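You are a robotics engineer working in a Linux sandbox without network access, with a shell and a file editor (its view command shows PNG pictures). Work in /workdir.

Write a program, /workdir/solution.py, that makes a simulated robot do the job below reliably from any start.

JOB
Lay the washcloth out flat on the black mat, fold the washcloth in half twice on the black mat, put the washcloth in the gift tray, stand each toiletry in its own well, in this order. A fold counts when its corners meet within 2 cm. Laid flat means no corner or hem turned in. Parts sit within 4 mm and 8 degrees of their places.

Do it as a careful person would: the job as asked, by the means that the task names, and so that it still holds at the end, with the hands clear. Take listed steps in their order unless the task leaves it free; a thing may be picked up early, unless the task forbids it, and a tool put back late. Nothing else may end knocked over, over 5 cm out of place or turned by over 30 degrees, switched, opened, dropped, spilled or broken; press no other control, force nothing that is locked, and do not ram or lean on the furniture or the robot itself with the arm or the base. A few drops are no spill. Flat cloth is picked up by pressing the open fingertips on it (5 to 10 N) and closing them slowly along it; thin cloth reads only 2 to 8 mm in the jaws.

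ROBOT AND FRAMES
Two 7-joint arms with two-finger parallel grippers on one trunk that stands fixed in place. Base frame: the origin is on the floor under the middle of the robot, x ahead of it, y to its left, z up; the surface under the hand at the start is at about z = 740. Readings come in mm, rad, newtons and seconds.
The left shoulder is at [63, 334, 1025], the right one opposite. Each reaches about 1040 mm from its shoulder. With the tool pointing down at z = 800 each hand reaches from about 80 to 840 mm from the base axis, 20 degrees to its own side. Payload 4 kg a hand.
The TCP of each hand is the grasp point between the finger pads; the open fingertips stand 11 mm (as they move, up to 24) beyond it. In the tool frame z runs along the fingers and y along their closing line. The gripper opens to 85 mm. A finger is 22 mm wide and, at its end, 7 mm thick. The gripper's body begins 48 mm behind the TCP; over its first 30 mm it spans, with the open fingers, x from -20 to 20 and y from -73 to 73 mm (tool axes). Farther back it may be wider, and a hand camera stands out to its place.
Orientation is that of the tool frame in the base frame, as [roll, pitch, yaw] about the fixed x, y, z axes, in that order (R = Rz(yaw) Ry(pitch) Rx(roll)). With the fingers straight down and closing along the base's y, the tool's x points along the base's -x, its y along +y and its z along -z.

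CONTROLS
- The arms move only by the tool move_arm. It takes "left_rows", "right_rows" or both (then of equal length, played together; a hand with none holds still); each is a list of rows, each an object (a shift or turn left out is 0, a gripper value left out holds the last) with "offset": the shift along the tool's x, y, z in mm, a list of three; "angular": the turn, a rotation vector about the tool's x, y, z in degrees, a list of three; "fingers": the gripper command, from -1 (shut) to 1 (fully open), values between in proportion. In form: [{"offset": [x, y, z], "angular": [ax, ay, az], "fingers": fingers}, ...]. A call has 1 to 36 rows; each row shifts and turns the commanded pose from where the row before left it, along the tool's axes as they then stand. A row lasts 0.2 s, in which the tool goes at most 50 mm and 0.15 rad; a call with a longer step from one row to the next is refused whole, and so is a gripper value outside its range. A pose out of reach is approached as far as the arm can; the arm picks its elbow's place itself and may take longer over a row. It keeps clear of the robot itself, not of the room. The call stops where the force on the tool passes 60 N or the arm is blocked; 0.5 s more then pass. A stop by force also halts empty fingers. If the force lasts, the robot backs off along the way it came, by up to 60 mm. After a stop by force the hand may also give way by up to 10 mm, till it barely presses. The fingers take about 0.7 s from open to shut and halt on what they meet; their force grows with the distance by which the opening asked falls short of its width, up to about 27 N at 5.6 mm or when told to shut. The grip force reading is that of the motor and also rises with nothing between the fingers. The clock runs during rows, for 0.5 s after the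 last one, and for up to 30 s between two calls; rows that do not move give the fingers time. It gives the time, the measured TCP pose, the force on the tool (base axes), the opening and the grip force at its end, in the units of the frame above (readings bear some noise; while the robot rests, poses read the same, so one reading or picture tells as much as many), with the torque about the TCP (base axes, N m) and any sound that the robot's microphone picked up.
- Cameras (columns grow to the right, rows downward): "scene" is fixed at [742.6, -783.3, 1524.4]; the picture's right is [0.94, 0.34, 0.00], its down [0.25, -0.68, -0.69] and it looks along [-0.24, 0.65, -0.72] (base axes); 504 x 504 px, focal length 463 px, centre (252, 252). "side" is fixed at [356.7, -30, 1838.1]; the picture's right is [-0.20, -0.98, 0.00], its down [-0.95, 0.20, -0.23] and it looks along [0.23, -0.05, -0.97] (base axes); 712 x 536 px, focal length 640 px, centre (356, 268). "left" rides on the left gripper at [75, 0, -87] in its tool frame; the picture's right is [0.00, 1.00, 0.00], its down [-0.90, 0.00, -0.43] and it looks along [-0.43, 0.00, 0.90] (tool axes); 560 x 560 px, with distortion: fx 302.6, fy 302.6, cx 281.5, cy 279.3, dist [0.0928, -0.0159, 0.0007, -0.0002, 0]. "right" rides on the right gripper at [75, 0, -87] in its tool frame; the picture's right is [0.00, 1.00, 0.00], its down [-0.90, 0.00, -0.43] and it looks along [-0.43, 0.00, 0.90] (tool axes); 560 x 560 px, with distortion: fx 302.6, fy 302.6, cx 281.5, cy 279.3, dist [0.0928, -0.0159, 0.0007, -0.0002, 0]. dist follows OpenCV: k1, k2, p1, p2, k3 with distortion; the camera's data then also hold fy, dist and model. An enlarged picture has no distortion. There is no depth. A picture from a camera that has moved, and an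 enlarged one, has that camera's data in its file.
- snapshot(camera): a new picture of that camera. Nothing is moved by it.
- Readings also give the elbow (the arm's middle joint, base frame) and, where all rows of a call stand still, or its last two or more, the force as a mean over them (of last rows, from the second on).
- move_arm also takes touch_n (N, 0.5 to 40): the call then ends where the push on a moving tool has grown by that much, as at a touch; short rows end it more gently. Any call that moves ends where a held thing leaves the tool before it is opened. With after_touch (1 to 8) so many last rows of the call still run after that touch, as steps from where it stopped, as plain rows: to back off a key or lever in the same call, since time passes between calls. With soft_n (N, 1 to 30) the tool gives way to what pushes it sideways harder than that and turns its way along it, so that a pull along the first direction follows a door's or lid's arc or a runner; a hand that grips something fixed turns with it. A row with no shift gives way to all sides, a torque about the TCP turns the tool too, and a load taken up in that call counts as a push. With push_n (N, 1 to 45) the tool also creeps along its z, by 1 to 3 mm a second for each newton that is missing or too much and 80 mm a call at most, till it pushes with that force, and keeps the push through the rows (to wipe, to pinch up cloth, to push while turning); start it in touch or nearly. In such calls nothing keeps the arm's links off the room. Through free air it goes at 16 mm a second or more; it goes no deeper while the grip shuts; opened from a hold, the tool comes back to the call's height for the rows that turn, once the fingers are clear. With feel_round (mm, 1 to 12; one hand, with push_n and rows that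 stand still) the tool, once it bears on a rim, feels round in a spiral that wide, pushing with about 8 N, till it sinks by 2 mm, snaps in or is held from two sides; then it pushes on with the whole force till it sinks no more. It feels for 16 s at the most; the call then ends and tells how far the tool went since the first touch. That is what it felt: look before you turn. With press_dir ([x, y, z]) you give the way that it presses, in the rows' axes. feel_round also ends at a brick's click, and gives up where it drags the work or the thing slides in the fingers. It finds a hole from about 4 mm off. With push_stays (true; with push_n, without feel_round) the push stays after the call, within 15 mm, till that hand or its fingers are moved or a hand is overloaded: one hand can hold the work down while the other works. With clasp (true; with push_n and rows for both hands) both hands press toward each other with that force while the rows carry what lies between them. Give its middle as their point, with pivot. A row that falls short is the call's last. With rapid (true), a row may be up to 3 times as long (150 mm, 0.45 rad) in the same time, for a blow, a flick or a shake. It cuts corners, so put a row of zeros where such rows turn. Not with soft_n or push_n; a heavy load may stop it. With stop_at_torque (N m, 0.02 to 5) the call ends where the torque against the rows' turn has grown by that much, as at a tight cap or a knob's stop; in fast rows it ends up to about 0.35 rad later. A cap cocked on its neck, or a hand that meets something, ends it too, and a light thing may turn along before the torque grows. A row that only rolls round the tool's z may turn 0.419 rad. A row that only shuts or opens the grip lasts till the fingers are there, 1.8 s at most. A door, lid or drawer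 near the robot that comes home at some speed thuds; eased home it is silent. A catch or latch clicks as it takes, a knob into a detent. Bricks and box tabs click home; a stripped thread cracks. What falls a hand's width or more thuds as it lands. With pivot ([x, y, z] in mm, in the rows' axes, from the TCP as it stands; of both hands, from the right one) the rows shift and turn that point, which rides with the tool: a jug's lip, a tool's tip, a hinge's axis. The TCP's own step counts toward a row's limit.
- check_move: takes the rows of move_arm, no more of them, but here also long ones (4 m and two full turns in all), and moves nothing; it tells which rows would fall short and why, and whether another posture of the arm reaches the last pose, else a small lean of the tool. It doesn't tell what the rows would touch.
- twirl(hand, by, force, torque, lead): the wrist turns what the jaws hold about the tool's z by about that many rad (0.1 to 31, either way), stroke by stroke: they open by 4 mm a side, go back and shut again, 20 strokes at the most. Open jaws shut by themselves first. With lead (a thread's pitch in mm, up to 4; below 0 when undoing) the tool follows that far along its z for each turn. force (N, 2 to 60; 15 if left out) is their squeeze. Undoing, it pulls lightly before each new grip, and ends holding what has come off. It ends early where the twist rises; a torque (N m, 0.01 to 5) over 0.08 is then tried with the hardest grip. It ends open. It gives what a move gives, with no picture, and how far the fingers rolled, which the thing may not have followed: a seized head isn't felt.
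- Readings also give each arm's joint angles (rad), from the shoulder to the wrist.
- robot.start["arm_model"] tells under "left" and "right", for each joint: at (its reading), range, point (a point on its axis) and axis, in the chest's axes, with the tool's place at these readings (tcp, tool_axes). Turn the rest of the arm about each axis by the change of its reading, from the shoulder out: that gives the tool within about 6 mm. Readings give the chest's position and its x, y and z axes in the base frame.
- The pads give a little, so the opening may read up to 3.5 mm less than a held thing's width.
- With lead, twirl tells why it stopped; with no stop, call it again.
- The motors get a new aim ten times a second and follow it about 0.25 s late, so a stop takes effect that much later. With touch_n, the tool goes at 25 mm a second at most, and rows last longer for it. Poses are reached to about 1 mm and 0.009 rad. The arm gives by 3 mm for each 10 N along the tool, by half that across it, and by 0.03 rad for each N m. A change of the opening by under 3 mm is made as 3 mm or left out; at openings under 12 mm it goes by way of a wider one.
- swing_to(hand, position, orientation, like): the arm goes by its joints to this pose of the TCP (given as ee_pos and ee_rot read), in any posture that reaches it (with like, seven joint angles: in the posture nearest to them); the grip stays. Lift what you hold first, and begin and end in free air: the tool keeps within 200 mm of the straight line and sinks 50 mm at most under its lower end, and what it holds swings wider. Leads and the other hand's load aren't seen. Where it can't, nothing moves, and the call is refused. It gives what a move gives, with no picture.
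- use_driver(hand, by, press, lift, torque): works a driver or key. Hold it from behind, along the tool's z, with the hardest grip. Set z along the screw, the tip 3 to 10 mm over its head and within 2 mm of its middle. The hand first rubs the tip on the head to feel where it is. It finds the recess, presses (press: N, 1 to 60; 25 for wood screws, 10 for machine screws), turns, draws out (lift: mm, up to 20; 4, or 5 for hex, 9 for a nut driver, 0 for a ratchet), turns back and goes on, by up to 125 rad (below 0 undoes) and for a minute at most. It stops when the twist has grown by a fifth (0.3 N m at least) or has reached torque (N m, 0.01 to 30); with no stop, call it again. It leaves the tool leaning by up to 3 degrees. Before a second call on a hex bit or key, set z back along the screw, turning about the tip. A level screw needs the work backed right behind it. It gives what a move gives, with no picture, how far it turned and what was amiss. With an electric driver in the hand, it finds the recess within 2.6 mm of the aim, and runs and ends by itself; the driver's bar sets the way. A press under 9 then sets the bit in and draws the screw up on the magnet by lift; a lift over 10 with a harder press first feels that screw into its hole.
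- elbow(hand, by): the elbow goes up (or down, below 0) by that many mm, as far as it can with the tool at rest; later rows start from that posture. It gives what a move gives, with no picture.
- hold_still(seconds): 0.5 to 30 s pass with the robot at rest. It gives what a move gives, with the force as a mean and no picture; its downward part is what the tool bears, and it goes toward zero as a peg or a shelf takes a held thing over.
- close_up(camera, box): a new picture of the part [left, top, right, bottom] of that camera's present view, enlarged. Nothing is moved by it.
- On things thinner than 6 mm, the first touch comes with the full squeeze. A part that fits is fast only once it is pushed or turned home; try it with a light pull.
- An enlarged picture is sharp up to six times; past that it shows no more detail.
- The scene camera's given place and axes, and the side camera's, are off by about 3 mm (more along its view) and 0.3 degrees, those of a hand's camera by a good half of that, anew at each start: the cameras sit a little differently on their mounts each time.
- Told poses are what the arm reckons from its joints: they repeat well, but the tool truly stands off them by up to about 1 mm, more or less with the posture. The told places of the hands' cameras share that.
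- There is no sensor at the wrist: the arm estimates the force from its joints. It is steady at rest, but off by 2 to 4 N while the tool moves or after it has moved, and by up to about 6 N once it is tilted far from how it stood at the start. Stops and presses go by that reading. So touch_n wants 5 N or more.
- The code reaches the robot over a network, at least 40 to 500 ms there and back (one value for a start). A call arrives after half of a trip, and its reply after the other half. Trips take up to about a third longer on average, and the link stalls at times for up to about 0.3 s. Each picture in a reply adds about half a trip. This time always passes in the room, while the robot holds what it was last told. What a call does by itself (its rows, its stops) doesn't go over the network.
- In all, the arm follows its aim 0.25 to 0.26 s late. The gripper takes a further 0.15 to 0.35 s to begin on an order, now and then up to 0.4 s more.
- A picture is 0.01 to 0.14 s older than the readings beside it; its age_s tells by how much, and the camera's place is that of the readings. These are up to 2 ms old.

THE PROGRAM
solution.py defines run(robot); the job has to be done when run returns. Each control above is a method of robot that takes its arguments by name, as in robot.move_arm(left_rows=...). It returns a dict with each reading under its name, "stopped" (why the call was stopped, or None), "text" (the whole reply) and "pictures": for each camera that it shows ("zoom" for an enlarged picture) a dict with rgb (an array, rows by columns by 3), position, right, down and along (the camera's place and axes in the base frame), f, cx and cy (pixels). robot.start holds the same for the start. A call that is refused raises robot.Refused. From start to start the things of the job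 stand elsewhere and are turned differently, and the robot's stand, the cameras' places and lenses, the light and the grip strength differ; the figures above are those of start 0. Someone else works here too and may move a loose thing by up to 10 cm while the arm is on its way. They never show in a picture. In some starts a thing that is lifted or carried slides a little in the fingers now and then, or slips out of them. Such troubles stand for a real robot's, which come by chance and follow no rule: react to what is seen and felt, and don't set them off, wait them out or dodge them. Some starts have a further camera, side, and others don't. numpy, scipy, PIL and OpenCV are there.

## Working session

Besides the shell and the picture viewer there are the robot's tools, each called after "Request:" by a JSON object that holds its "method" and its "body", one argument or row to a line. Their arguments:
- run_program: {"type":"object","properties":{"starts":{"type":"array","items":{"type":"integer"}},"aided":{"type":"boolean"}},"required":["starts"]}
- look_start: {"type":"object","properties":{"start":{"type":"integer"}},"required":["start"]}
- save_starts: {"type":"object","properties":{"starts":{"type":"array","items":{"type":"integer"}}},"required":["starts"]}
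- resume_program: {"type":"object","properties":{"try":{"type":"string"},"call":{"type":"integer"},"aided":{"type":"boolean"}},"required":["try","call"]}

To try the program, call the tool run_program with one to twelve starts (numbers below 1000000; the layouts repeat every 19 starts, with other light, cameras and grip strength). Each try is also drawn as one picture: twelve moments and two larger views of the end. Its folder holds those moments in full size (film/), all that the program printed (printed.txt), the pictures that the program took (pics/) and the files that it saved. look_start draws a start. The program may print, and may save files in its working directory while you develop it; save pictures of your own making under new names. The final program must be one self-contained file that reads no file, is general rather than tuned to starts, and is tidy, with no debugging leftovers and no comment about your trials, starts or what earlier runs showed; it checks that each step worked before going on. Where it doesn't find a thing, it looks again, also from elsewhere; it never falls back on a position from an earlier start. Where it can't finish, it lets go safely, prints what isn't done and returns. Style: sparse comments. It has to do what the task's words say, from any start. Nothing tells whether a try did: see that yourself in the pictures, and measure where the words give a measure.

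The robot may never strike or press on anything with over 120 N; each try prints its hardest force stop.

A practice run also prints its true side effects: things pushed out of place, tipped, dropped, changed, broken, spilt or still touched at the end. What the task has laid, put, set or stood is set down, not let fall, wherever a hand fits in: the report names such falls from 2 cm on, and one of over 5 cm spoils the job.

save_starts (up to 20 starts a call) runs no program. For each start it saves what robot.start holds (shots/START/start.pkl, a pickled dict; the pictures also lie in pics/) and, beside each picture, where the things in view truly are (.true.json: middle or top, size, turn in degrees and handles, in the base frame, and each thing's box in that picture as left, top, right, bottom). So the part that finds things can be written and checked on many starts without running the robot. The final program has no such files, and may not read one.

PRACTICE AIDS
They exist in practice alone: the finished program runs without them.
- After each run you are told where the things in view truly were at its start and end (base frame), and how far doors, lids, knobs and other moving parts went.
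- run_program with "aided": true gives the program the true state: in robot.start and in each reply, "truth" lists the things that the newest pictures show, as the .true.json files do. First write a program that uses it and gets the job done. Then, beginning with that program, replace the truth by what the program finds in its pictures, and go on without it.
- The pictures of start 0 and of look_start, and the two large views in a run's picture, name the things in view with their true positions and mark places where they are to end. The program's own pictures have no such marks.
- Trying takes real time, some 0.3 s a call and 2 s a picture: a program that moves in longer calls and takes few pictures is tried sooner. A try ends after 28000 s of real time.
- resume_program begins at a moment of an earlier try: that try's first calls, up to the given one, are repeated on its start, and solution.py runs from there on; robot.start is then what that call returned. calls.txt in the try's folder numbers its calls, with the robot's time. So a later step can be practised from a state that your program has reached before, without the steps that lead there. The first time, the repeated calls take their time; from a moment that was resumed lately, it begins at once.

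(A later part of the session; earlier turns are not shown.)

```bash
cd /workdir && cat src/z_run.py src/d_itemvis.py
```

```text
# ---------------------------------------------------------------- the job

def run(robot):
    rig = Rig(robot)
    folder, packer = Folder(rig), Packer(rig)
    undone = ['folding the washcloth and putting it in the tray', 'standing the toiletries in their wells']
    try:
        folder.find_mat()
        folder.park('left')
        packer.tray = Tray(*folder.spot(0, -(MAT[1] + TRAY[1]) / 2, 0)[:2], folder.mat.yaw)
        packer.find_tray()
        packer.calibrate()
        folder.pack(packer)
        undone.pop(0)
        packer.pack()
    except (Trouble, robot.Refused) as trouble:
        print(f'Not done: {"; ".join(undone)} ({trouble}).')
    rig.rise(HANDS, SAFE_Z)


# ---------------------------------------------------------------- seeing the toiletries

# Hue and its tolerance in degrees, and the least strength, in the plane of `chroma`.
COLOURS = {'gold': (-78, 25, 0.3), 'orange': (-31, 21, 0.22), 'blue': (136, 25, 0.11),
           'purple': (66, 22, 0.14), 'green': (-144, 25, 0.14)}
# The parts from the foot up: colour, radius or half sides, bottom, top.
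PARTS = {'toner bottle': (('blue', 16, 0, 72), ('gold', 10.3, 72, 90)),
         'cream jar': (('white', 21, 0, 28), ('gold', 20.3, 28, 40)),
         'soap carton': (('green', (12, 24), 0, 50),),
         'serum bottle': (('orange', 12.5, 0, 52), ('gold', 7.5, 52, 76)),
         'balm stick': (('purple', 9, 0, 41), ('gold', 8.7, 41, 62))}


class Colours(dict):
    """For each colour, how much each pixel of a view has it, from 0 to 1; under 'white', the log brightness."""

    def __init__(self, view, cast):
        super().__init__()
        self.view = view
        rgb = cv2.GaussianBlur(view.rgb.astype(np.float32), (0, 0), 0.7)
        red, blue = chroma(rgb)
        red, blue = red - cast[0], blue - cast[1]
        hue, strength = np.degrees(np.arctan2(blue, red)), np.hypot(red, blue)
        for name, (wanted, tolerance, least) in COLOURS.items():
            self[name] = (np.clip((tolerance - np.abs(wrap(hue - wanted))) / 8 + 0.5, 0, 1)
                          * np.clip((strength / least - 1) * 1.7 + 0.5, 0, 1)).astype(np.float32)
        self['white'] = np.log(rgb[..., 1] + 10)
        self['gold'][self.glare(rgb)] = 1

    def glare(self, rgb):
        """Small round patches where a cap mirrors a lamp."""
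        bright = (rgb[..., 0] > max(215, 0.93 * rgb[..., 0].max())) & (rgb[..., 1] > 195)
        _, labels, stats, _ = cv2.connectedComponentsWithStats(np.uint8(bright), connectivity=4)
        extent = stats[:, 2:4].max(1)
        small = extent * (self.view.origin[2] - TABLE - 60) / self.view.focal[0] < 60
        return bright & (small & (stats[:, cv2.CC_STAT_AREA] > 0.25 * extent ** 2))[labels]


@functools.lru_cache(None)
def rims(size, low, high):
    return np.vstack([ring(size, z, pitch=3 if np.isscalar(size) else 99)[0] for z in (low, high)])


class Thing:
    """A toiletry: the middle of its foot, its axes with z from foot to top, and how much of it a well hides."""

    def __init__(self, name, foot, R, hidden=0.0):
        self.name, self.foot, self.R, self.hidden = name, foot, R, hidden
        self.parts = [(colour, size, max(low, hidden), high) for colour, size, low, high in PARTS[name]]
        self.main = next(part for part in self.parts if part[0] != 'white')
        self.height = self.parts[-1][3]
        self.middle = self.point(self.height / 2)
        self.round = np.isscalar(self.main[1])
        self.size = np.r_[2 * np.broadcast_to(self.parts[0][1], 2), self.height]
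        self.upright = R[2, 2] > 0.98
        self.score = self.quality = 0.0

    def point(self, height):
        return self.foot + self.R[:, 2] * height

    def moved(self, shift, rotation=np.eye(3)):
        """Shifted, and turned about its middle."""
        R = rotation @ self.R
        return Thing(self.name, self.middle + shift - R[:, 2] * self.height / 2, R, self.hidden)

    def resting(self, floor):
        return self.moved(UP * (floor - self.lowest()))

    def carried(self, before, after):
        """Where it is once the hand that holds it has gone from one pose to another."""
        rotation = after[1] @ before[1].T
        return Thing(self.name, after[0] + rotation @ (self.foot - before[0]), rotation @ self.R)

    def surface(self):
        rings = [ring(size, z, pitch=6)[0] for _, size, low, high in self.parts for z in np.linspace(low, high, 5)]
        return self.foot + np.vstack(rings) @ self.R.T

    def lowest(self):
        return self.foot[2] + min(np.vstack([rims(*part[1:]) for part in self.parts]) @ self.R[2])

    def hulls(self, view):
        return [cv2.convexHull(view.project(self.foot + rims(*part[1:]) @ self.R.T).astype(np.float32))[:, 0]
                for part in self.parts]

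    def match(self, colours):
        """How well the parts' outlines divide their colours from the rest of the picture, up to 1."""
        view = colours.view
        scale = view.focal[0] / max(60, (self.middle - view.origin) @ view.axes[2])
        offsets = np.maximum(vec(0.4, 0.9, 1.8, 3.5) * scale, vec(0.7, 1.2, 1.8, 2.5))
        total = 0.0
        for (colour, *_), hull in zip(self.parts, self.hulls(view)):
            sides = np.roll(hull, -1, 0) - hull
            lengths = np.linalg.norm(sides, axis=1) + 1e-6
            run = np.r_[0, np.cumsum(lengths)]
            marks = (np.arange(120) + 0.5) * run[-1] / 120
            k = np.searchsorted(run, marks) - 1
            along = sides[k] / lengths[k, None]
            points = hull[k] + along * (marks - run[k])[:, None]
            probes = np.float32(points + np.r_[-offsets, offsets][:, None, None] * along[:, ::-1] * (1, -1))
            values = cv2.remap(colours[colour], probes[..., 0], probes[..., 1], cv2.INTER_LINEAR,
                               borderMode=cv2.BORDER_REPLICATE)
            steps = (values[:4] - values[4:]) * view.inside(points)
            total += np.minimum(2 * np.abs(steps[:2]), 0.3).mean() if colour == 'white' else steps.mean()
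        return total / len(self.parts)

    def coverage(self, colours):
        """For each coloured part, how much more of its colour lies where it shows than just round it."""
        view = colours.view
        hulls = self.hulls(view)
        margin = int(np.ceil(3 * view.focal[0] / norm(self.middle - view.origin)))
        labels = np.zeros(view.rgb.shape[:2], np.uint8)
        from_top = (view.origin - self.point(self.parts[0][3])) @ self.R[:, 2] > 0
        for k in range(len(hulls))[::1 if from_top else -1]:
            cv2.fillConvexPoly(labels, np.int32(hulls[k] * 16), k + 1, shift=4)
        found = []
        for k, (colour, *_) in enumerate(self.parts):
            inside = labels == k + 1
            around = (cv2.dilate(np.uint8(inside), None, iterations=margin) > 0) & ~inside
            if colour != 'white':
                found.append(colours[colour][inside].mean() - colours[colour][around].mean() if around.any() else 0.0)
        return found


def fit_thing(thing, sights, shifts, turns=(), step=4.0, finest=0.12):
    """Climbs to the pose that matches best, shifting along and turning about the given axes."""
    def score(candidate):
        return np.mean([candidate.match(colours) for colours in sights])

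    def nudged(amounts):
        shift = sum((a * axis for a, axis in zip(amounts, shifts)), np.zeros(3))
        spin = sum((a * axis for a, axis in zip(amounts[len(shifts):], turns)), np.zeros(3))
        return thing.moved(shift, Rot.from_rotvec(spin / 28).as_matrix())

    turns = [axis for axis in turns if not (thing.round and abs(axis @ thing.R[:, 2]) > 0.95)]
    n = len(shifts) + len(turns)
    amounts = np.zeros(n)
    for size in (step, -step / 2):
        amounts = optimize.minimize(lambda v: -score(nudged(v)), amounts, method='Nelder-Mead', options={
            'initial_simplex': amounts + size * np.vstack([np.zeros(n), np.eye(n)]), 'xatol': finest, 'fatol': 1}).x
    best = nudged(amounts)
    best.score = score(best)
    best.quality = np.mean([best.coverage(colours) for colours in sights], 0).min()
    return best


def patches(colours, name):
    """The middles of the patches that have the main colour of this toiletry."""
    colour = next(part[0] for part in PARTS[name] if part[0] != 'white')
    _, _, stats, middles = cv2.connectedComponentsWithStats(np.uint8(colours[colour] > 0.5))
    sizes = stats[:, cv2.CC_STAT_AREA] * ((colours.view.origin[2] - TABLE) / colours.view.focal[0]) ** 2
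    return [middles[k] for k in np.argsort(-sizes) if k and 40 < sizes[k] < 12000][:16]


def attitudes(name):
    """The ways the toiletry can stand or lie."""
    yaws = [turn(UP, yaw) for yaw in range(0, 360, 15)]
    lying = [R @ turn((0, 1, 0), 90) for R in yaws]
    if np.isscalar(PARTS[name][0][1]):
        return [np.eye(3)] + lying + [turn((0, 1, 0), 180)] * (PARTS[name][0][0] == 'white')
    return yaws[:12] + lying[:12]


def search_thing(name, sights, ways, floors):
    """Poses the toiletry may have, resting in one of `ways` at one of the heights `floors`, the best first."""
    guesses = []
    for R, floor in itertools.product(ways, floors):
        model = Thing(name, np.zeros(3), R).resting(floor)
        centre = model.point(np.mean(model.main[2:]))
        for colours in sights:
            if name not in colours:
                colours[name] = patches(colours, name)
            for pixel in colours[name]:
                place = colours.view.on_plane(pixel, centre[2])
                behind = unit(at(place - colours.view.origin, 0)) * (14 if R[2, 2] < -0.5 else 0)
                thing = model.moved(place + behind - centre)
                guesses.append((np.mean([thing.match(c) for c in sights]), thing))
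    guesses.sort(key=lambda guess: -guess[0])
    found = []
    for kind in (1, 0, -1):
        found += [fit_thing(thing, sights, np.eye(3)[:2 + (len(floors) > 1)], [UP], finest=0.25)
                  for thing in [thing for _, thing in guesses if round(thing.R[2, 2]) == kind][:5]]
    log('SEARCH', name, *[(t.middle, t.R[2, 2], t.score, t.quality) for t in sorted(found, key=lambda t: -t.score)[:1]])  # DEV
    return sorted(filter(convincing, found), key=lambda thing: -thing.score)


def convincing(thing):
    return thing.quality > (0.58 if thing.main is thing.parts[-1] and thing.R[2, 2] > -0.5 else 0.35)


def read_label(carton, sights):
    """The carton's pose, turned so that the longer line of its print is the upper one."""
    view = max((colours.view for colours in sights), key=lambda v: abs(unit(v.origin - carton.middle) @ carton.R[:, 0]))
    face = carton.middle + carton.R[:, 0] * np.sign((view.origin - carton.middle) @ carton.R[:, 0]) * carton.size[0] / 2
    steps = np.arange(-21.5, 21.6, 0.25)
    readings = []
    for quarter in range(4):
        turned = carton.moved(0, turn(carton.R[:, 0], 90 * quarter))
        light = view.sample(view.rgb[..., 1].astype(np.float32),
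                            face + steps[:, None, None] * turned.R[:, 2] + steps[:, None] * turned.R[:, 1])
        light = ndimage.gaussian_filter(light, 1) + 1
        ink = np.maximum(0.92 - light / ndimage.grey_closing(light, 15), 0)
        upper, lower, rest = (ink[np.abs(steps - row) < 4].sum(0) + 1e-6 for row in (9, -9, 0))
        spread = [np.average(np.abs(steps), weights=line) for line in (upper, lower)]
        readings.append(((upper + lower - 2 * rest).sum(), spread[0] - spread[1], turned))
    lines = max((readings[::2], readings[1::2]), key=lambda pair: pair[0][0] + pair[1][0])
    log('LABEL', [r[:2] for r in readings])  # DEV
    return max(lines, key=lambda reading: reading[1])[2]
```

```bash
cd /workdir && cat src/e_cloth.py
```

```text
# ---------------------------------------------------------------- handling the cloth

JAWS = 55.0
BITE = 49.0
SPAN = CLOTH - 46
SAFE_Z = TABLE + 170
FOLD_TOLERANCE = 20.0


class Pinch:
    """A hold on the cloth. The inner finger lands on `spot`, and `way` leads from the outer finger to it.

    With no layers given, both fingers land on the cloth, either side of the spot, and take a tuck of its top.
    """

    def __init__(self, hand, spot, way, sign, jaws=JAWS, layers=1):
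        self.hand, self.way, self.sign, self.jaws, self.layers = hand, way, sign, jaws, layers
        self.step, self.steepest = {0: (0, 0), 1: (2, 20), 2: (8, 20), 4: (P['step3'], P['tilt3'])}[layers]
        self.spot = at(spot, MAT_TOP + self.step + 1)
        leans = {deg: lean(self.tool(way), toward(way + 90), deg) for deg in range(-36, 37, 4)}
        eases = {}
        for deg, self.R in leans.items():
            eases[deg] = min(0.1, ease(hand, *self.above(0)), ease(hand, *self.above(90, jaws))) - abs(deg) / 300
        best = max(eases, key=eases.get)
        self.R, self.ease = leans[best], eases[best]
        self.mark, self.spot = self.spot, self.spot + toward(way + 90) * np.clip(best / 2.5, -7, 7)

    def tool(self, way):
        return down(way + 90 * self.sign)

    def twist(self):
        """Roughly how far the wrist's last joint is from the middle of its range."""
        return wrap(heading(self.R[:, 0]) - heading(self.spot - shoulder(self.hand)))

    def above(self, height, opening=None):
        """The pose, raised by `height`, with the inner fingertip on the cloth and the outer one on the mat."""
        opening = 6.0 * self.layers if opening is None else opening
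        R = lean(self.R, toward(self.way), min(self.steepest, 57 * self.step / (opening + 7)))
        back = self.sign * R[:, 1] * opening / 2 if self.layers else 0
        return tcp(self.spot + UP * height - back, R, opening), R

    def closing(self):
        openings = np.arange(self.jaws - 4, max(14, 5 * self.layers), -4)
        poses = [(*self.above(0, w), w) for w in openings] + [(*self.above(0, openings[-1] - 8), 0)] * 3
        return rows_of(self.above(0, self.jaws), poses)

    def pose(self, tip, way, slope=0.0, slope_way=0.0):
        return within_reach(self.hand, tip, lean(self.tool(way), toward(slope_way), slope))


def pinches_at(hand, spot, way, jaws=JAWS, layers=1):
    """The pinch with the hand either way round, the easier first."""
    both = [Pinch(hand, spot, way, sign, jaws, layers) for sign in (1, -1)]
    return sorted(both, key=lambda g: abs(g.twist()) / 3000 - g.ease)


def corner_pinches(hand, corner):
    return pinches_at(hand, corner.point + corner.inward * BITE, heading(corner.inward))


class Cloth:
    """Looks at the washcloth, takes hold of it and lays it out flat."""

    def __init__(self, rig):
        self.rig = rig
        self.mat = None

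    def spot(self, x, y, z=0.0):
        return self.mat.spot(x, y, CLOTH_TOP + z)

    def berth(self, x, y, z):
        """A spot relative to where on the mat the flat cloth is easiest to reach."""
        return self.spot(x + np.clip((630 - self.mat.centre[0]) / 3, -3, 15), y - 14, z)

    def on_mat(self, points, margin):
        return np.all(np.abs(self.mat.local(points)[..., :2]) < MAT / 2 - margin)

    def parked(self, hand):
        y = self.mat.centre[1]
        p = vec(470, max(y + 300, 420) if hand == 'left' else y - 380, TABLE + 230)
        yaw = max(range(-180, 180, 15), key=lambda a: min(0.1, ease(hand, p, down(a)))
                  - abs(self.rig.roll_to(hand, p, down(a))) / 50)
        return p, down(yaw)

    def park(self, hand):
        if norm(self.rig.pose(hand)[0] - self.parked(hand)[0]) > 15:
            self.rig.rise([hand], SAFE_Z)
            self.rig.travel({hand: self.parked(hand)}, OPEN)

    def find_mat(self):
        rig = self.rig
        rig.rise(HANDS, SAFE_Z)
        for x, y in ((510, 160), (450, 300), (600, 0), (450, -150)):
            self.mat = Mat(x, y, 0)
            for _ in range(3):
                rig.travel({'left': rig.vantage('left', self.spot(0, 0), self.spot(-40, 0, 555)),
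                            'right': self.parked('right')}, OPEN)
                box = mat_box(rig.snap('left'))
                log('MAT', box)  # DEV
                if box is None or box[1].min() < 150:
                    break
                self.mat = Mat(*box[0][:2], box[2])
                if np.abs(np.sort(box[1]) - MAT).max() < 14:
                    return self.calibrate()
        raise Trouble('the mat was not found')

    def calibrate(self):
        def sight(view):
            points = self.mat.edges()[0]
            shown, cloth = self.rig.unhidden('left', view, points), pink_mask(view)
            if cloth is not None:
                shown &= view.sample(cv2.dilate(np.uint8(cloth), None, iterations=6), points[None])[0] == 0
            mat = fit_site(view, self.mat, shown, 10)
            self.mat = mat or self.mat
            return mat, shown

        self.rig.calibrate('left', [self.rig.vantage('left', self.spot(0, 0), self.spot(0, 0, height), [self.mat.yaw + yaw])
                                    for yaw, height in ((90, 420), (0, 300), (-90, 420))], sight)

    def view(self, hand, target, half=215.0):
        """A picture from above of all within `half` of the target."""
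        rig = self.rig
        eye = target + UP * max(250, 2.05 * half + 30)
        goals = {hand: rig.vantage(hand, target, eye, self.mat.yaw + vec(0, 90, -90, 180))}
        if not self.holds(OTHER[hand]):
            goals[OTHER[hand]] = self.parked(OTHER[hand])
        rig.rise(goals, SAFE_Z)
        rig.travel(goals, OPEN)
        return rig.zoom(hand, square(target, half, self.mat.yaw))

    def find(self):
        """A hand that sees the whole cloth, its view, and the cloth's outline."""
        for hand, x, y in (('left', 0, 0), ('right', -40, -300), ('left', 0, 250), ('right', 0, -600)):
            target = self.spot(x, y)
            for _ in range(3):
                view = self.view(hand, target)
                outline = cloth_outline(view, CLOTH_TOP)
                if outline is None or area(outline) < 4000:
                    break
                if view.inside(view.project(outline), 4).all():
                    return hand, view, outline
                target = box_round(outline)[0]
        raise Trouble('the washcloth was not found')

    def corners(self, hand, first, target, half=215.0):
        """Takes a second picture beside the first, to tell corners lying on the mat from folds."""
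        p, R = self.rig.pose(hand)
        swings = [turn(toward(angle + 90), 14) for angle in (0, 180, 90 * SIDE[hand])]
        poses = [(target + swing @ (p - target), swing @ R) for swing in swings]
        self.rig.travel({hand: max(poses, key=lambda pose: min(0.1, ease(hand, *pose)) - pose[0][0] / 1e4)})
        found = lying_corners([first, self.rig.zoom(hand, square(target, half, self.mat.yaw))], CLOTH_TOP)
        log_corners(self.rig, found)  # DEV
        return [corner for corner in found if corner.score > 15]

    def holds(self, hand):
        return 1.0 < self.rig.width(hand) < 29

    def pinch(self, pinches, outline, slack=30.0):
        """Presses the open fingertips down and sweeps the outer one up to the inner one."""
        rig = self.rig
        hands = [g.hand for g in pinches]
        if not rig.travel({g.hand: g.above(90, g.jaws) for g in pinches}, pinches[0].jaws):
            raise Trouble('the cloth is out of reach')
        for g in pinches:
            distances = np.linalg.norm((outline - g.spot + toward(g.way) * g.jaws * 0.9 * bool(g.layers))[:, :2], axis=1)
            edge = outline[np.argmin(distances)]
            view = rig.zoom(g.hand, square(edge, 60, g.way))
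            now = cloth_outline(view, edge[2])
            if now is None or np.linalg.norm(now - edge, axis=1).min() > slack:
                raise Trouble('the cloth is no longer where it was seen')
        rig.move({g.hand: [g.above(45 if g.layers else 70, g.jaws)] for g in pinches}, 25)
        rig.move({g.hand: [g.above(5, g.jaws)] for g in pinches}, touch_n=6)
        for _ in range(4):
            rig.call('move_arm', **{hand + '_rows': [{}] * 4 for hand in hands}, push_n=7)
            if all(rig.force(hand)[2] > 3 for hand in hands):
                break
        rig.call('move_arm', **{g.hand + '_rows': g.closing() for g in pinches}, push_n=7)
        rig.move({hand: [(rig.pose(hand)[0] + UP * 14, rig.pose(hand)[1])] for hand in hands}, 7)
        if not all(map(self.holds, hands)):
            raise Trouble('the fingers missed the cloth')

    def carry(self, paths, step=15.0):
        """Moves the holding hands through their poses, and checks that the cloth came along."""
        self.rig.move(paths, step)
        if not all(map(self.holds, paths)):
            raise Trouble('the cloth slipped out of the fingers')
        if any(norm(self.rig.pose(hand)[0] - path[-1][0]) > 45 for hand, path in paths.items()):
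            raise Trouble('the arm could not carry the cloth there')

    def release(self, ways, opening=30.0, away=60.0):
        """Opens the hands and draws each out of the cloth in its given direction."""
        rig = self.rig
        rig.fingers(ways, opening)
        rig.move({hand: [within_reach(hand, rig.tip(hand) + toward(way) * away + UP * z, rig.pose(hand)[1]) for z in (2, 90)]
                  for hand, way in ways.items()}, 15)

    def let_down(self):
        """Lays whatever is held on the mat and lets go."""
        rig = self.rig
        held = list(filter(self.holds, HANDS))
        if held:
            x, y, z = self.mat.local(np.mean([rig.tip(hand) for hand in held], 0))
            shift = self.spot(*np.clip((x, y), -110, 110)) - self.spot(x, y)
            if z > TABLE + 50:
                rig.move({hand: [within_reach(hand, at(rig.tip(hand) + shift, level), rig.pose(hand)[1])
                                 for level in (max(z, TABLE + 80), TABLE + 50)] for hand in held}, 15)
        rig.fingers(HANDS, JAWS)
        rig.rise(HANDS, SAFE_Z)

    def edge_pose(self, g, hang_way, span, x, z, swing):
        """One hand's pose in holding an edge stretched across the mat; `swing` turns it toward the robot."""
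        side = SIDE[g.hand]
        return g.pose(self.berth(x, side * span / 2, z), hang_way + 45 * side * swing,
                      35, self.mat.yaw - side * (90 - 45 * swing))

    def pair(self, options, hanging=True):
        """The best of the options for both hands: its merit, the pinches, and their `way` once the cloth hangs."""
        best = []
        for pinches in itertools.product(*options):
            across = heading(pinches[0].spot - pinches[1].spot)
            body = sum(np.sin(np.radians(g.way - across)) * len(choices) ** 2 for g, choices in zip(pinches, options))
            way = self.mat.yaw + 180 * (body > 0)
            merit = (sum(g.ease - abs(self.rig.roll_to(g.hand, *g.above(0))) / 100 for g in pinches)
                     + min(0, gap(*(g.above(0, g.jaws) for g in pinches)) - 20) / 60)
            if hanging:
                merit += min(min(0.15, ease(g.hand, *self.edge_pose(g, way, SPAN, *place)))
                             for g in pinches for place in ((120, 200, 0), (-105, 0, 1)))
                merit -= sum(max(0, abs(g.twist() + wrap(way - g.way)) - 130) for g in pinches) / 30
            best.append((merit, pinches, way))
        log('PAIR', *[b[0] for b in best], gap(*(g.above(0, g.jaws) for g in max(best, key=lambda b: b[0])[1])))  # DEV
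        return max(best, key=lambda choice: choice[0])

    def spread(self, pinches, way, span):
        """Lifts the cloth by two neighbouring corners and trails it onto the mat, toward the robot."""
        tips = [self.rig.tip(g.hand) for g in pinches]
        centre, across = (tips[0] + tips[1]) / 2, tips[0] - tips[1]
        top = self.berth(60, 0, CLOTH + 10)
        paths = {}
        for g in pinches:
            side, path = SIDE[g.hand], []
            for s, rise in ((0, 0.5), (0.25, 0.8), (0.5, 1), (0.75, 1)):
                angle = heading(across) + s * wrap(self.mat.yaw + 90 - heading(across))
                reach = min(span, norm(across) * (1 - rise) + span * rise) / 2
                tip = at(centre + (top - centre) * s, CLOTH_TOP + (CLOTH + 10) * rise) + toward(angle) * side * reach
                path.append(g.pose(tip, g.way + s * wrap(way - g.way), 35 * s, angle + 90 + 90 * side))
            paths[g.hand] = path + [self.edge_pose(g, way, span, *place) for place in (
                (60, CLOTH + 10, 0), (175, CLOTH - 15, 0), (150, 220, 0), (20, 115, 0.4), (-77, 22, 1), (-105, 10, 1))]
        self.carry({hand: path[:6] for hand, path in paths.items()}, 30)
        self.carry({hand: path[6:] for hand, path in paths.items()}, 22)
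        self.release({hand: self.mat.yaw + 135 * SIDE[hand] for hand in HANDS})

    def trail(self, g):
        """Lifts the held cloth till it hangs free, and draws it out across the mat."""
        rig, hand = self.rig, g.hand
        way = 225 if hand == 'left' else 45
        self.carry({hand: [within_reach(hand, at(rig.tip(hand), TABLE + 410), rig.pose(hand)[1])]}, 20)
        R = max((g.tool(self.mat.yaw + way + a) for a in (0, 180)), key=lambda R: R[:, 0] @ (self.spot(0, 0) - shoulder(hand)))
        poses = [within_reach(hand, self.spot(*toward(way)[:2] * along, z), R) for along, z in ((-130, 400), (-130, 300), (160, 25))]
        rig.travel({hand: poses[0]})
        self.carry({hand: poses[1:]}, 22)
        self.release({hand: self.mat.yaw + way}, JAWS, 30)

    def shake_out(self, outline, spot):
        """Takes the cloth by a tuck of its top layer, so that its folds fall open."""
        hand = 'left' if self.mat.local(spot)[1] > -MAT[1] / 2 else 'right'
        g = pinches_at(hand, spot, heading(middle(outline) - spot) + 90, 45, 0)[0]
        self.park(OTHER[hand])
        self.pinch([g], outline)
        self.trail(g)

    def draw_out(self, outline, corner):
        """Draws one corner out of the heap, and spreads the cloth if the next corner shows at the end of its edge."""
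        hand = 'left' if corner.inward[1] < 0 else 'right'
        other, g = OTHER[hand], corner_pinches(hand, corner)[0]
        self.park(other)
        self.pinch([g], outline)
        g.spot = self.spot(*np.clip(self.mat.local(g.spot - corner.inward * 135)[:2], (-230, -270), (180, 230)))
        self.carry({hand: [g.pose(g.mark + UP * 60, g.way), g.pose(g.spot + UP * 70, g.way)]}, 22)
        target = g.spot + corner.inward * 210
        view = self.view(other, target, 170)
        for second in self.corners(other, view, target, 170):
            if (195 < norm(second.point - g.spot) < CLOTH and second.score > 30 and max(second.lengths) > 150
                    and second.sides[np.argmax(second.lengths)] @ unit(g.spot - second.point) > 0.9):
                merit, pinches, way = self.pair([[g] if h == hand else corner_pinches(h, second) for h in HANDS])
                if merit > -0.5:
                    self.pinch([pinches[HANDS.index(other)]], cloth_outline(view, CLOTH_TOP))
                    return self.spread(pinches, way, SPAN)
        log('RESULT no neighbour')  # DEV
        self.park(other)
        self.trail(g)

    def open_out(self, hand, view, outline, attempt, misses):
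        """Does the most promising of the moves that open the cloth further; after a miss, the next kind."""
        if self.on_mat(middle(outline), 40) and not looks_folded(outline) and misses % 3 < 2:
            corners = self.corners(hand, view, box_round(outline)[0])
            plans = []
            for worth, *ends in side_pairs(outline, corners + blunt_corners(outline, corners))[:5]:
                ends.sort(key=lambda c: -c.point[1])
                merit, pinches, way = self.pair([corner_pinches(h, c) for h, c in zip(HANDS, ends)])
                span = SPAN if worth > 100 else min(SPAN, norm(pinches[0].mark - pinches[1].mark) + 20)
                if merit > -0.5 and (worth > 100 or attempt % 4 or not corners):
                    plans.append((worth + 60 * merit, pinches, way, span))
            if plans and misses % 3 == 0:
                _, pinches, way, span = max(plans, key=lambda plan: plan[0])
                log('RESULT plan %d span %d' % (_, span))  # DEV
                self.pinch(pinches, outline)
                return self.spread(pinches, way, span)
            if corners:
                return self.draw_out(outline, corners[0])
        self.shake_out(outline, well_inside(outline, self.mat.yaw + 135 + 100 * (attempt // 2)))

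    def stroke(self, strokes, height):
        """Draws the cloth along under the shut fingertips; `strokes` gives each hand's spot and shift."""
        rig, paths = self.rig, {}
        for hand, (spot, shift) in strokes.items():
            tip = at(spot, height)
            R = max((down(self.mat.yaw + a * SIDE[hand]) for a in (0, 90, 180, 270)[:5 - len(strokes)]),
                    key=lambda R: 9 * min(0, ease(hand, *within_reach(hand, tip, R))) - abs(rig.roll_to(hand, tip, R)))
            paths[hand] = [within_reach(hand, tip + move, R) for move in (UP * 70, UP * 15, 0, shift, shift, shift + UP * 12)]
        if rig.travel({hand: path[0] for hand, path in paths.items()}, 0):
            rig.move({hand: path[1:2] for hand, path in paths.items()}, 20)
            rig.move({hand: path[2:] for hand, path in paths.items()}, 4, touch_n=14)
        rig.rise(strokes, SAFE_Z)

    def brush(self, outline):
        """Brushes the near hem open, just above the cloth, from the inside out."""
        frame = Site(0, 0, box_round(outline)[2])
        x, y, _ = frame.local(outline).T
        hem = x.max() - CLOTH
        strokes = {}
        for hand, side in SIDE.items():
            edge = side * (side * y[x < hem + 120]).max()
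            strokes[hand] = frame.spot(hem + 105, edge - side * 32, 0), frame.spot(-110, side * 18, 0)
        self.stroke(strokes, MAT_TOP + P['h0'])

    def lay_flat(self):
        """Returns the outline and the corners of the cloth once it lies flat on the mat."""
        misses = 0
        for attempt in range(16):
            hand, view, outline = self.find()
            flat_result(self.rig, 'round%d' % attempt); cv2.imwrite('round_%03d.jpg' % _N[0], view.rgb[..., ::-1])  # DEV
            if not flat_corners(outline) and area(outline) > 0.78 * CLOTH ** 2 and self.on_mat(outline, 1):
                self.brush(outline)
                hand, view, outline = self.find()
                flat_result(self.rig, 'brushed'); cv2.imwrite('round_%03d.jpg' % _N[0], view.rgb[..., ::-1])  # DEV
            corners = flat_corners(outline)
            if corners and self.on_mat(outline, 1):
                yaw = box_round(outline)[2]
                self.stroke({h: (c.point + c.inward * 23, toward(yaw + 122 * SIDE[h]) * 22)
                             for h, c in zip(HANDS, corners[1:3])}, MAT_TOP + 2)
                hand, view, outline = self.find()
                corners = flat_corners(outline)
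                flat_result(self.rig, 'smooth')  # DEV
                if corners and self.on_mat(outline, -5):
                    return outline, corners
            try:
                self.open_out(hand, view, outline, attempt, misses)
                misses = 0
            except Trouble as trouble:
                log('TROUBLE', trouble)  # DEV
                misses += 1
                self.let_down()
        raise Trouble('the washcloth could not be laid flat')


class Folder(Cloth):
    """Folds the flat washcloth twice and puts it in the tray."""

    # The second fold pushes the inner sheet out to the left at one end; leading it a little evens that out.
    LEADS = (5.0, 13.0)

    def outline(self, hand, target, half):
        outline = cloth_outline(self.view(hand, target, half), target[2])
        if outline is None or not looks_folded(outline):
            raise Trouble('the washcloth does not lie neatly folded')
        return outline

    def layers(self, hand, near, way):
        """Looks down on stacked corners; gives the top one, and the corner of a square round them all."""
        view = self.view(hand, near - toward(way) * 15, 85)
        outline = cloth_outline(view, near[2] - 3)
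        if outline is None:
            raise Trouble('the cloth is no longer where it was seen')
        outer = at(outer_corner(outline, way), near[2])
        top = top_corner(view, outer, way)
        log_layers(self.rig, view, top, outer, way)  # DEV
        return outer if top is None else top, outer

    def first_fold(self, outline, corners):
        """Takes the two far corners over to the near ones."""
        yaw = box_round(outline)[2]
        ahead, left = toward(yaw), toward(yaw + 90)
        options = []
        for hand, corner in zip(HANDS, corners[::3]):
            spot = corner.point - ahead * BITE - left * SIDE[hand] * 24
            slants = [pinches_at(hand, spot, yaw + 180 + slant) for slant in (0, -8, 8, -16, 16, -24, 24)]
            options.append(max(slants, key=lambda both: min(both[0].ease, -0.05)))
        pinches = self.pair(options, False)[1]
        self.pinch(pinches, outline, 12)
        paths = {}
        for g, corner, lead in zip(pinches, corners[1:3], self.LEADS):
            span = at(corner.point + ahead * P['inset'] + left * (lead - SIDE[g.hand] * 24) - g.mark, 0)
            paths[g.hand] = [g.pose(g.spot + span * s + UP * z, g.way, slope, yaw) for s, z, slope in (
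                (0.12, 42, -8), (0.3, 72, -8), (0.5, 85, 0), (0.7, 74, 10), (0.88, 48, 25), (1, 16, 35))]
        self.carry(paths)
        self.release({hand: yaw + 180 for hand in HANDS})

    def true_up(self, bottom, way, lead):
        """Strokes a top corner of the doubled cloth onto the one below it."""
        bottom = at(bottom, MAT_TOP + 15)
        for strokes in range(4):
            top = self.layers('left', bottom, way)[0]
            miss = bottom + lead - top
            if not P['fine'] < norm(miss) < 45 or strokes == 3:
                break
            self.stroke({'left': (top - toward(way) * 28, miss + unit(miss))}, MAT_TOP + P['h1'])
        if norm(top - bottom) > FOLD_TOLERANCE:
            raise Trouble('the corners of the first fold do not meet')

    def second_fold(self, left_end, right_end):
        """Takes the right end of the doubled cloth over to its left end, given its lower corners."""
        left = unit(left_end - right_end)
        way = heading(left)
        outline = self.outline('left', at((left_end + right_end) / 2 + toward(way - 90) * CLOTH / 4, MAT_TOP + 10), 180)
        stack(self.rig, 'f1', way - 90)  # DEV
        edge = outline[np.argmin(np.linalg.norm(outline - right_end - toward(way - 90) * (70 + P['x2']), axis=1))]
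        g = pinches_at('left', edge + left * (P['jaws2'] - 8), way, P['jaws2'], 2)[0]
        self.pinch([g], outline, 12)
        span = left * ((left_end + right_end - 2 * g.mark) @ left + P['over2']) + toward(way - 90) * P['dx2']
        self.carry({'left': [g.pose(g.spot + span * s + UP * z, way, slope, way + 180) for s, z, slope in (
            (0.12, 38, -20), (0.3, 62, -10), (0.5, 74, 0), (0.7, 68, 15), (0.88, 48, 28), (1, 22, 35))]})
        self.release({'left': way}, 40, 75)

    def measure(self, hand, outline):
        """The top corner of the twice folded cloth, how far it juts past the bottom one, and the spread of all four."""
        yaw = box_round(outline)[2]
        left = toward(yaw + 90)
        top, outer = self.layers(hand, outer_corner(outline, yaw + 135) + UP * 9, yaw + 135)
        # The bottom corner may be hidden, but it lies an edge's length from the top one, by way of the crease.
        jut = 2 * (top - outer_corner(outline, yaw + 225)) @ left - (CLOTH - 11)
        spread = outer - top + left * max(jut, 0)
        stack(self.rig, 'f2 %s seen %d jut %d' % (hand, norm(spread), jut), yaw)  # DEV
        return top, jut, spread

    def fold(self):
        """Lays the cloth flat and folds it twice; returns its outline and how far apart its corners lie."""
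        outline, corners = self.lay_flat()
        order_corners(self.rig)  # DEV
        ends = [corner.point for corner in corners[1:3]]
        left = unit(ends[0] - ends[1])
        yaw = heading(left) - 90
        self.first_fold(outline, corners)
        stack(self.rig, 'f1raw', yaw)  # DEV
        for end, way, lead in zip(ends, (135, 225), self.LEADS):
            self.true_up(end, yaw + way, left * lead)
        self.second_fold(*ends)
        for strokes in range(4):
            outline = self.outline('left', at(ends[0] + toward(yaw - 45) * 100, MAT_TOP + 14), 120)
            top, jut, spread = self.measure('left', outline)
            miss = spread - left * (spread @ left + jut + 1)
            if not P['fine2'] < norm(miss) < 35 or strokes == 3:
                return outline, norm(spread)
            log('RESULT stroke', miss[:2])  # DEV
            self.stroke({'left': (top - toward(yaw + 135) * 32, miss)}, MAT_TOP + P['h2'])

    def put_in(self, outline, packer):
        """Takes the folded cloth by its last crease and trails it over the rim into the tray."""
        rig = self.rig
        centre, sides, yaw = box_round(outline)
        back = sides[1] / 2 - P['bite3']
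        self.park('left')
        packer.find_tray()
        g = pinches_at('right', centre - toward(yaw + 90) * back + toward(yaw) * P['x3'], yaw + 90, P['bite3'] + 12, 4)[0]
        self.pinch([g], outline, 12)
        stack(self.rig, 'pinched', yaw)  # DEV

        def over(y, z, tilt):
            tray = packer.tray
            return g.pose(tray.spot(COMPARTMENT + 0.6 * P['x3'], y - back + 2, TRAY_FLOOR + z), tray.yaw + 90, tilt, tray.yaw + 90)

        t0, t1, t2 = P['tilt3'], P['t1'], P['t2']
        self.carry({'right': [g.pose(g.spot + toward(g.way) * y + UP * z, g.way, tilt, g.way) for y, z, tilt in ((-5, 28, (t0 + 2 * t1) / 3), (-30, 48, t1))]
                    + [over(190, 64, t1), over(100, 62, t1)]}, 12)
        rig.travel({'left': rig.vantage('left', packer.tray.spot(40, 0, TRAY_TOP), packer.tray.spot(130, 400, TABLE + 430), [90])})
        ok = packer.follow_tray(rig.snap('left'))
        log('RESULT tracked', ok, gap(*map(rig.pose, HANDS)))  # DEV
        self.carry({'right': [over(40, 56, t1), over(5, 42, (t1 + t2) / 2), over(0, 26, t2)]}, 10)
        rig.fingers(['right'], 36)
        rig.go('right', rig.pose('right')[0] + UP * 50 - packer.tray.R[:, 1] * 12, step=8)

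    def check_in_tray(self, packer):
        view = self.view('right', packer.tray.spot(COMPARTMENT / 2, 0, TRAY_TOP), 160)
        packer.follow_tray(view)
        outline = cloth_outline(view, TRAY_FLOOR + 14)
        if outline is None or not looks_folded(outline) or np.any(
                np.abs(packer.tray.local(outline)[:, :2] - (COMPARTMENT, 0)) > (90, 99)):
            raise Trouble('the washcloth does not lie folded in the tray')
        if norm(self.measure('right', outline)[2]) > FOLD_TOLERANCE - 1:
            raise Trouble('the corners of the folded washcloth do not meet')

    def pack(self, packer):
        """Does the whole of the cloth's part, and starts afresh where the folds come out badly."""
        for tries_left in reversed(range(5)):
            try:
                outline, spread = self.fold()
                if spread > FOLD_TOLERANCE and tries_left:
                    continue
                self.put_in(outline, packer)
                return self.check_in_tray(packer)
            except Trouble as trouble:
                log('TROUBLE', trouble)  # DEV
                self.let_down()
                if not tries_left:
                    raise
```

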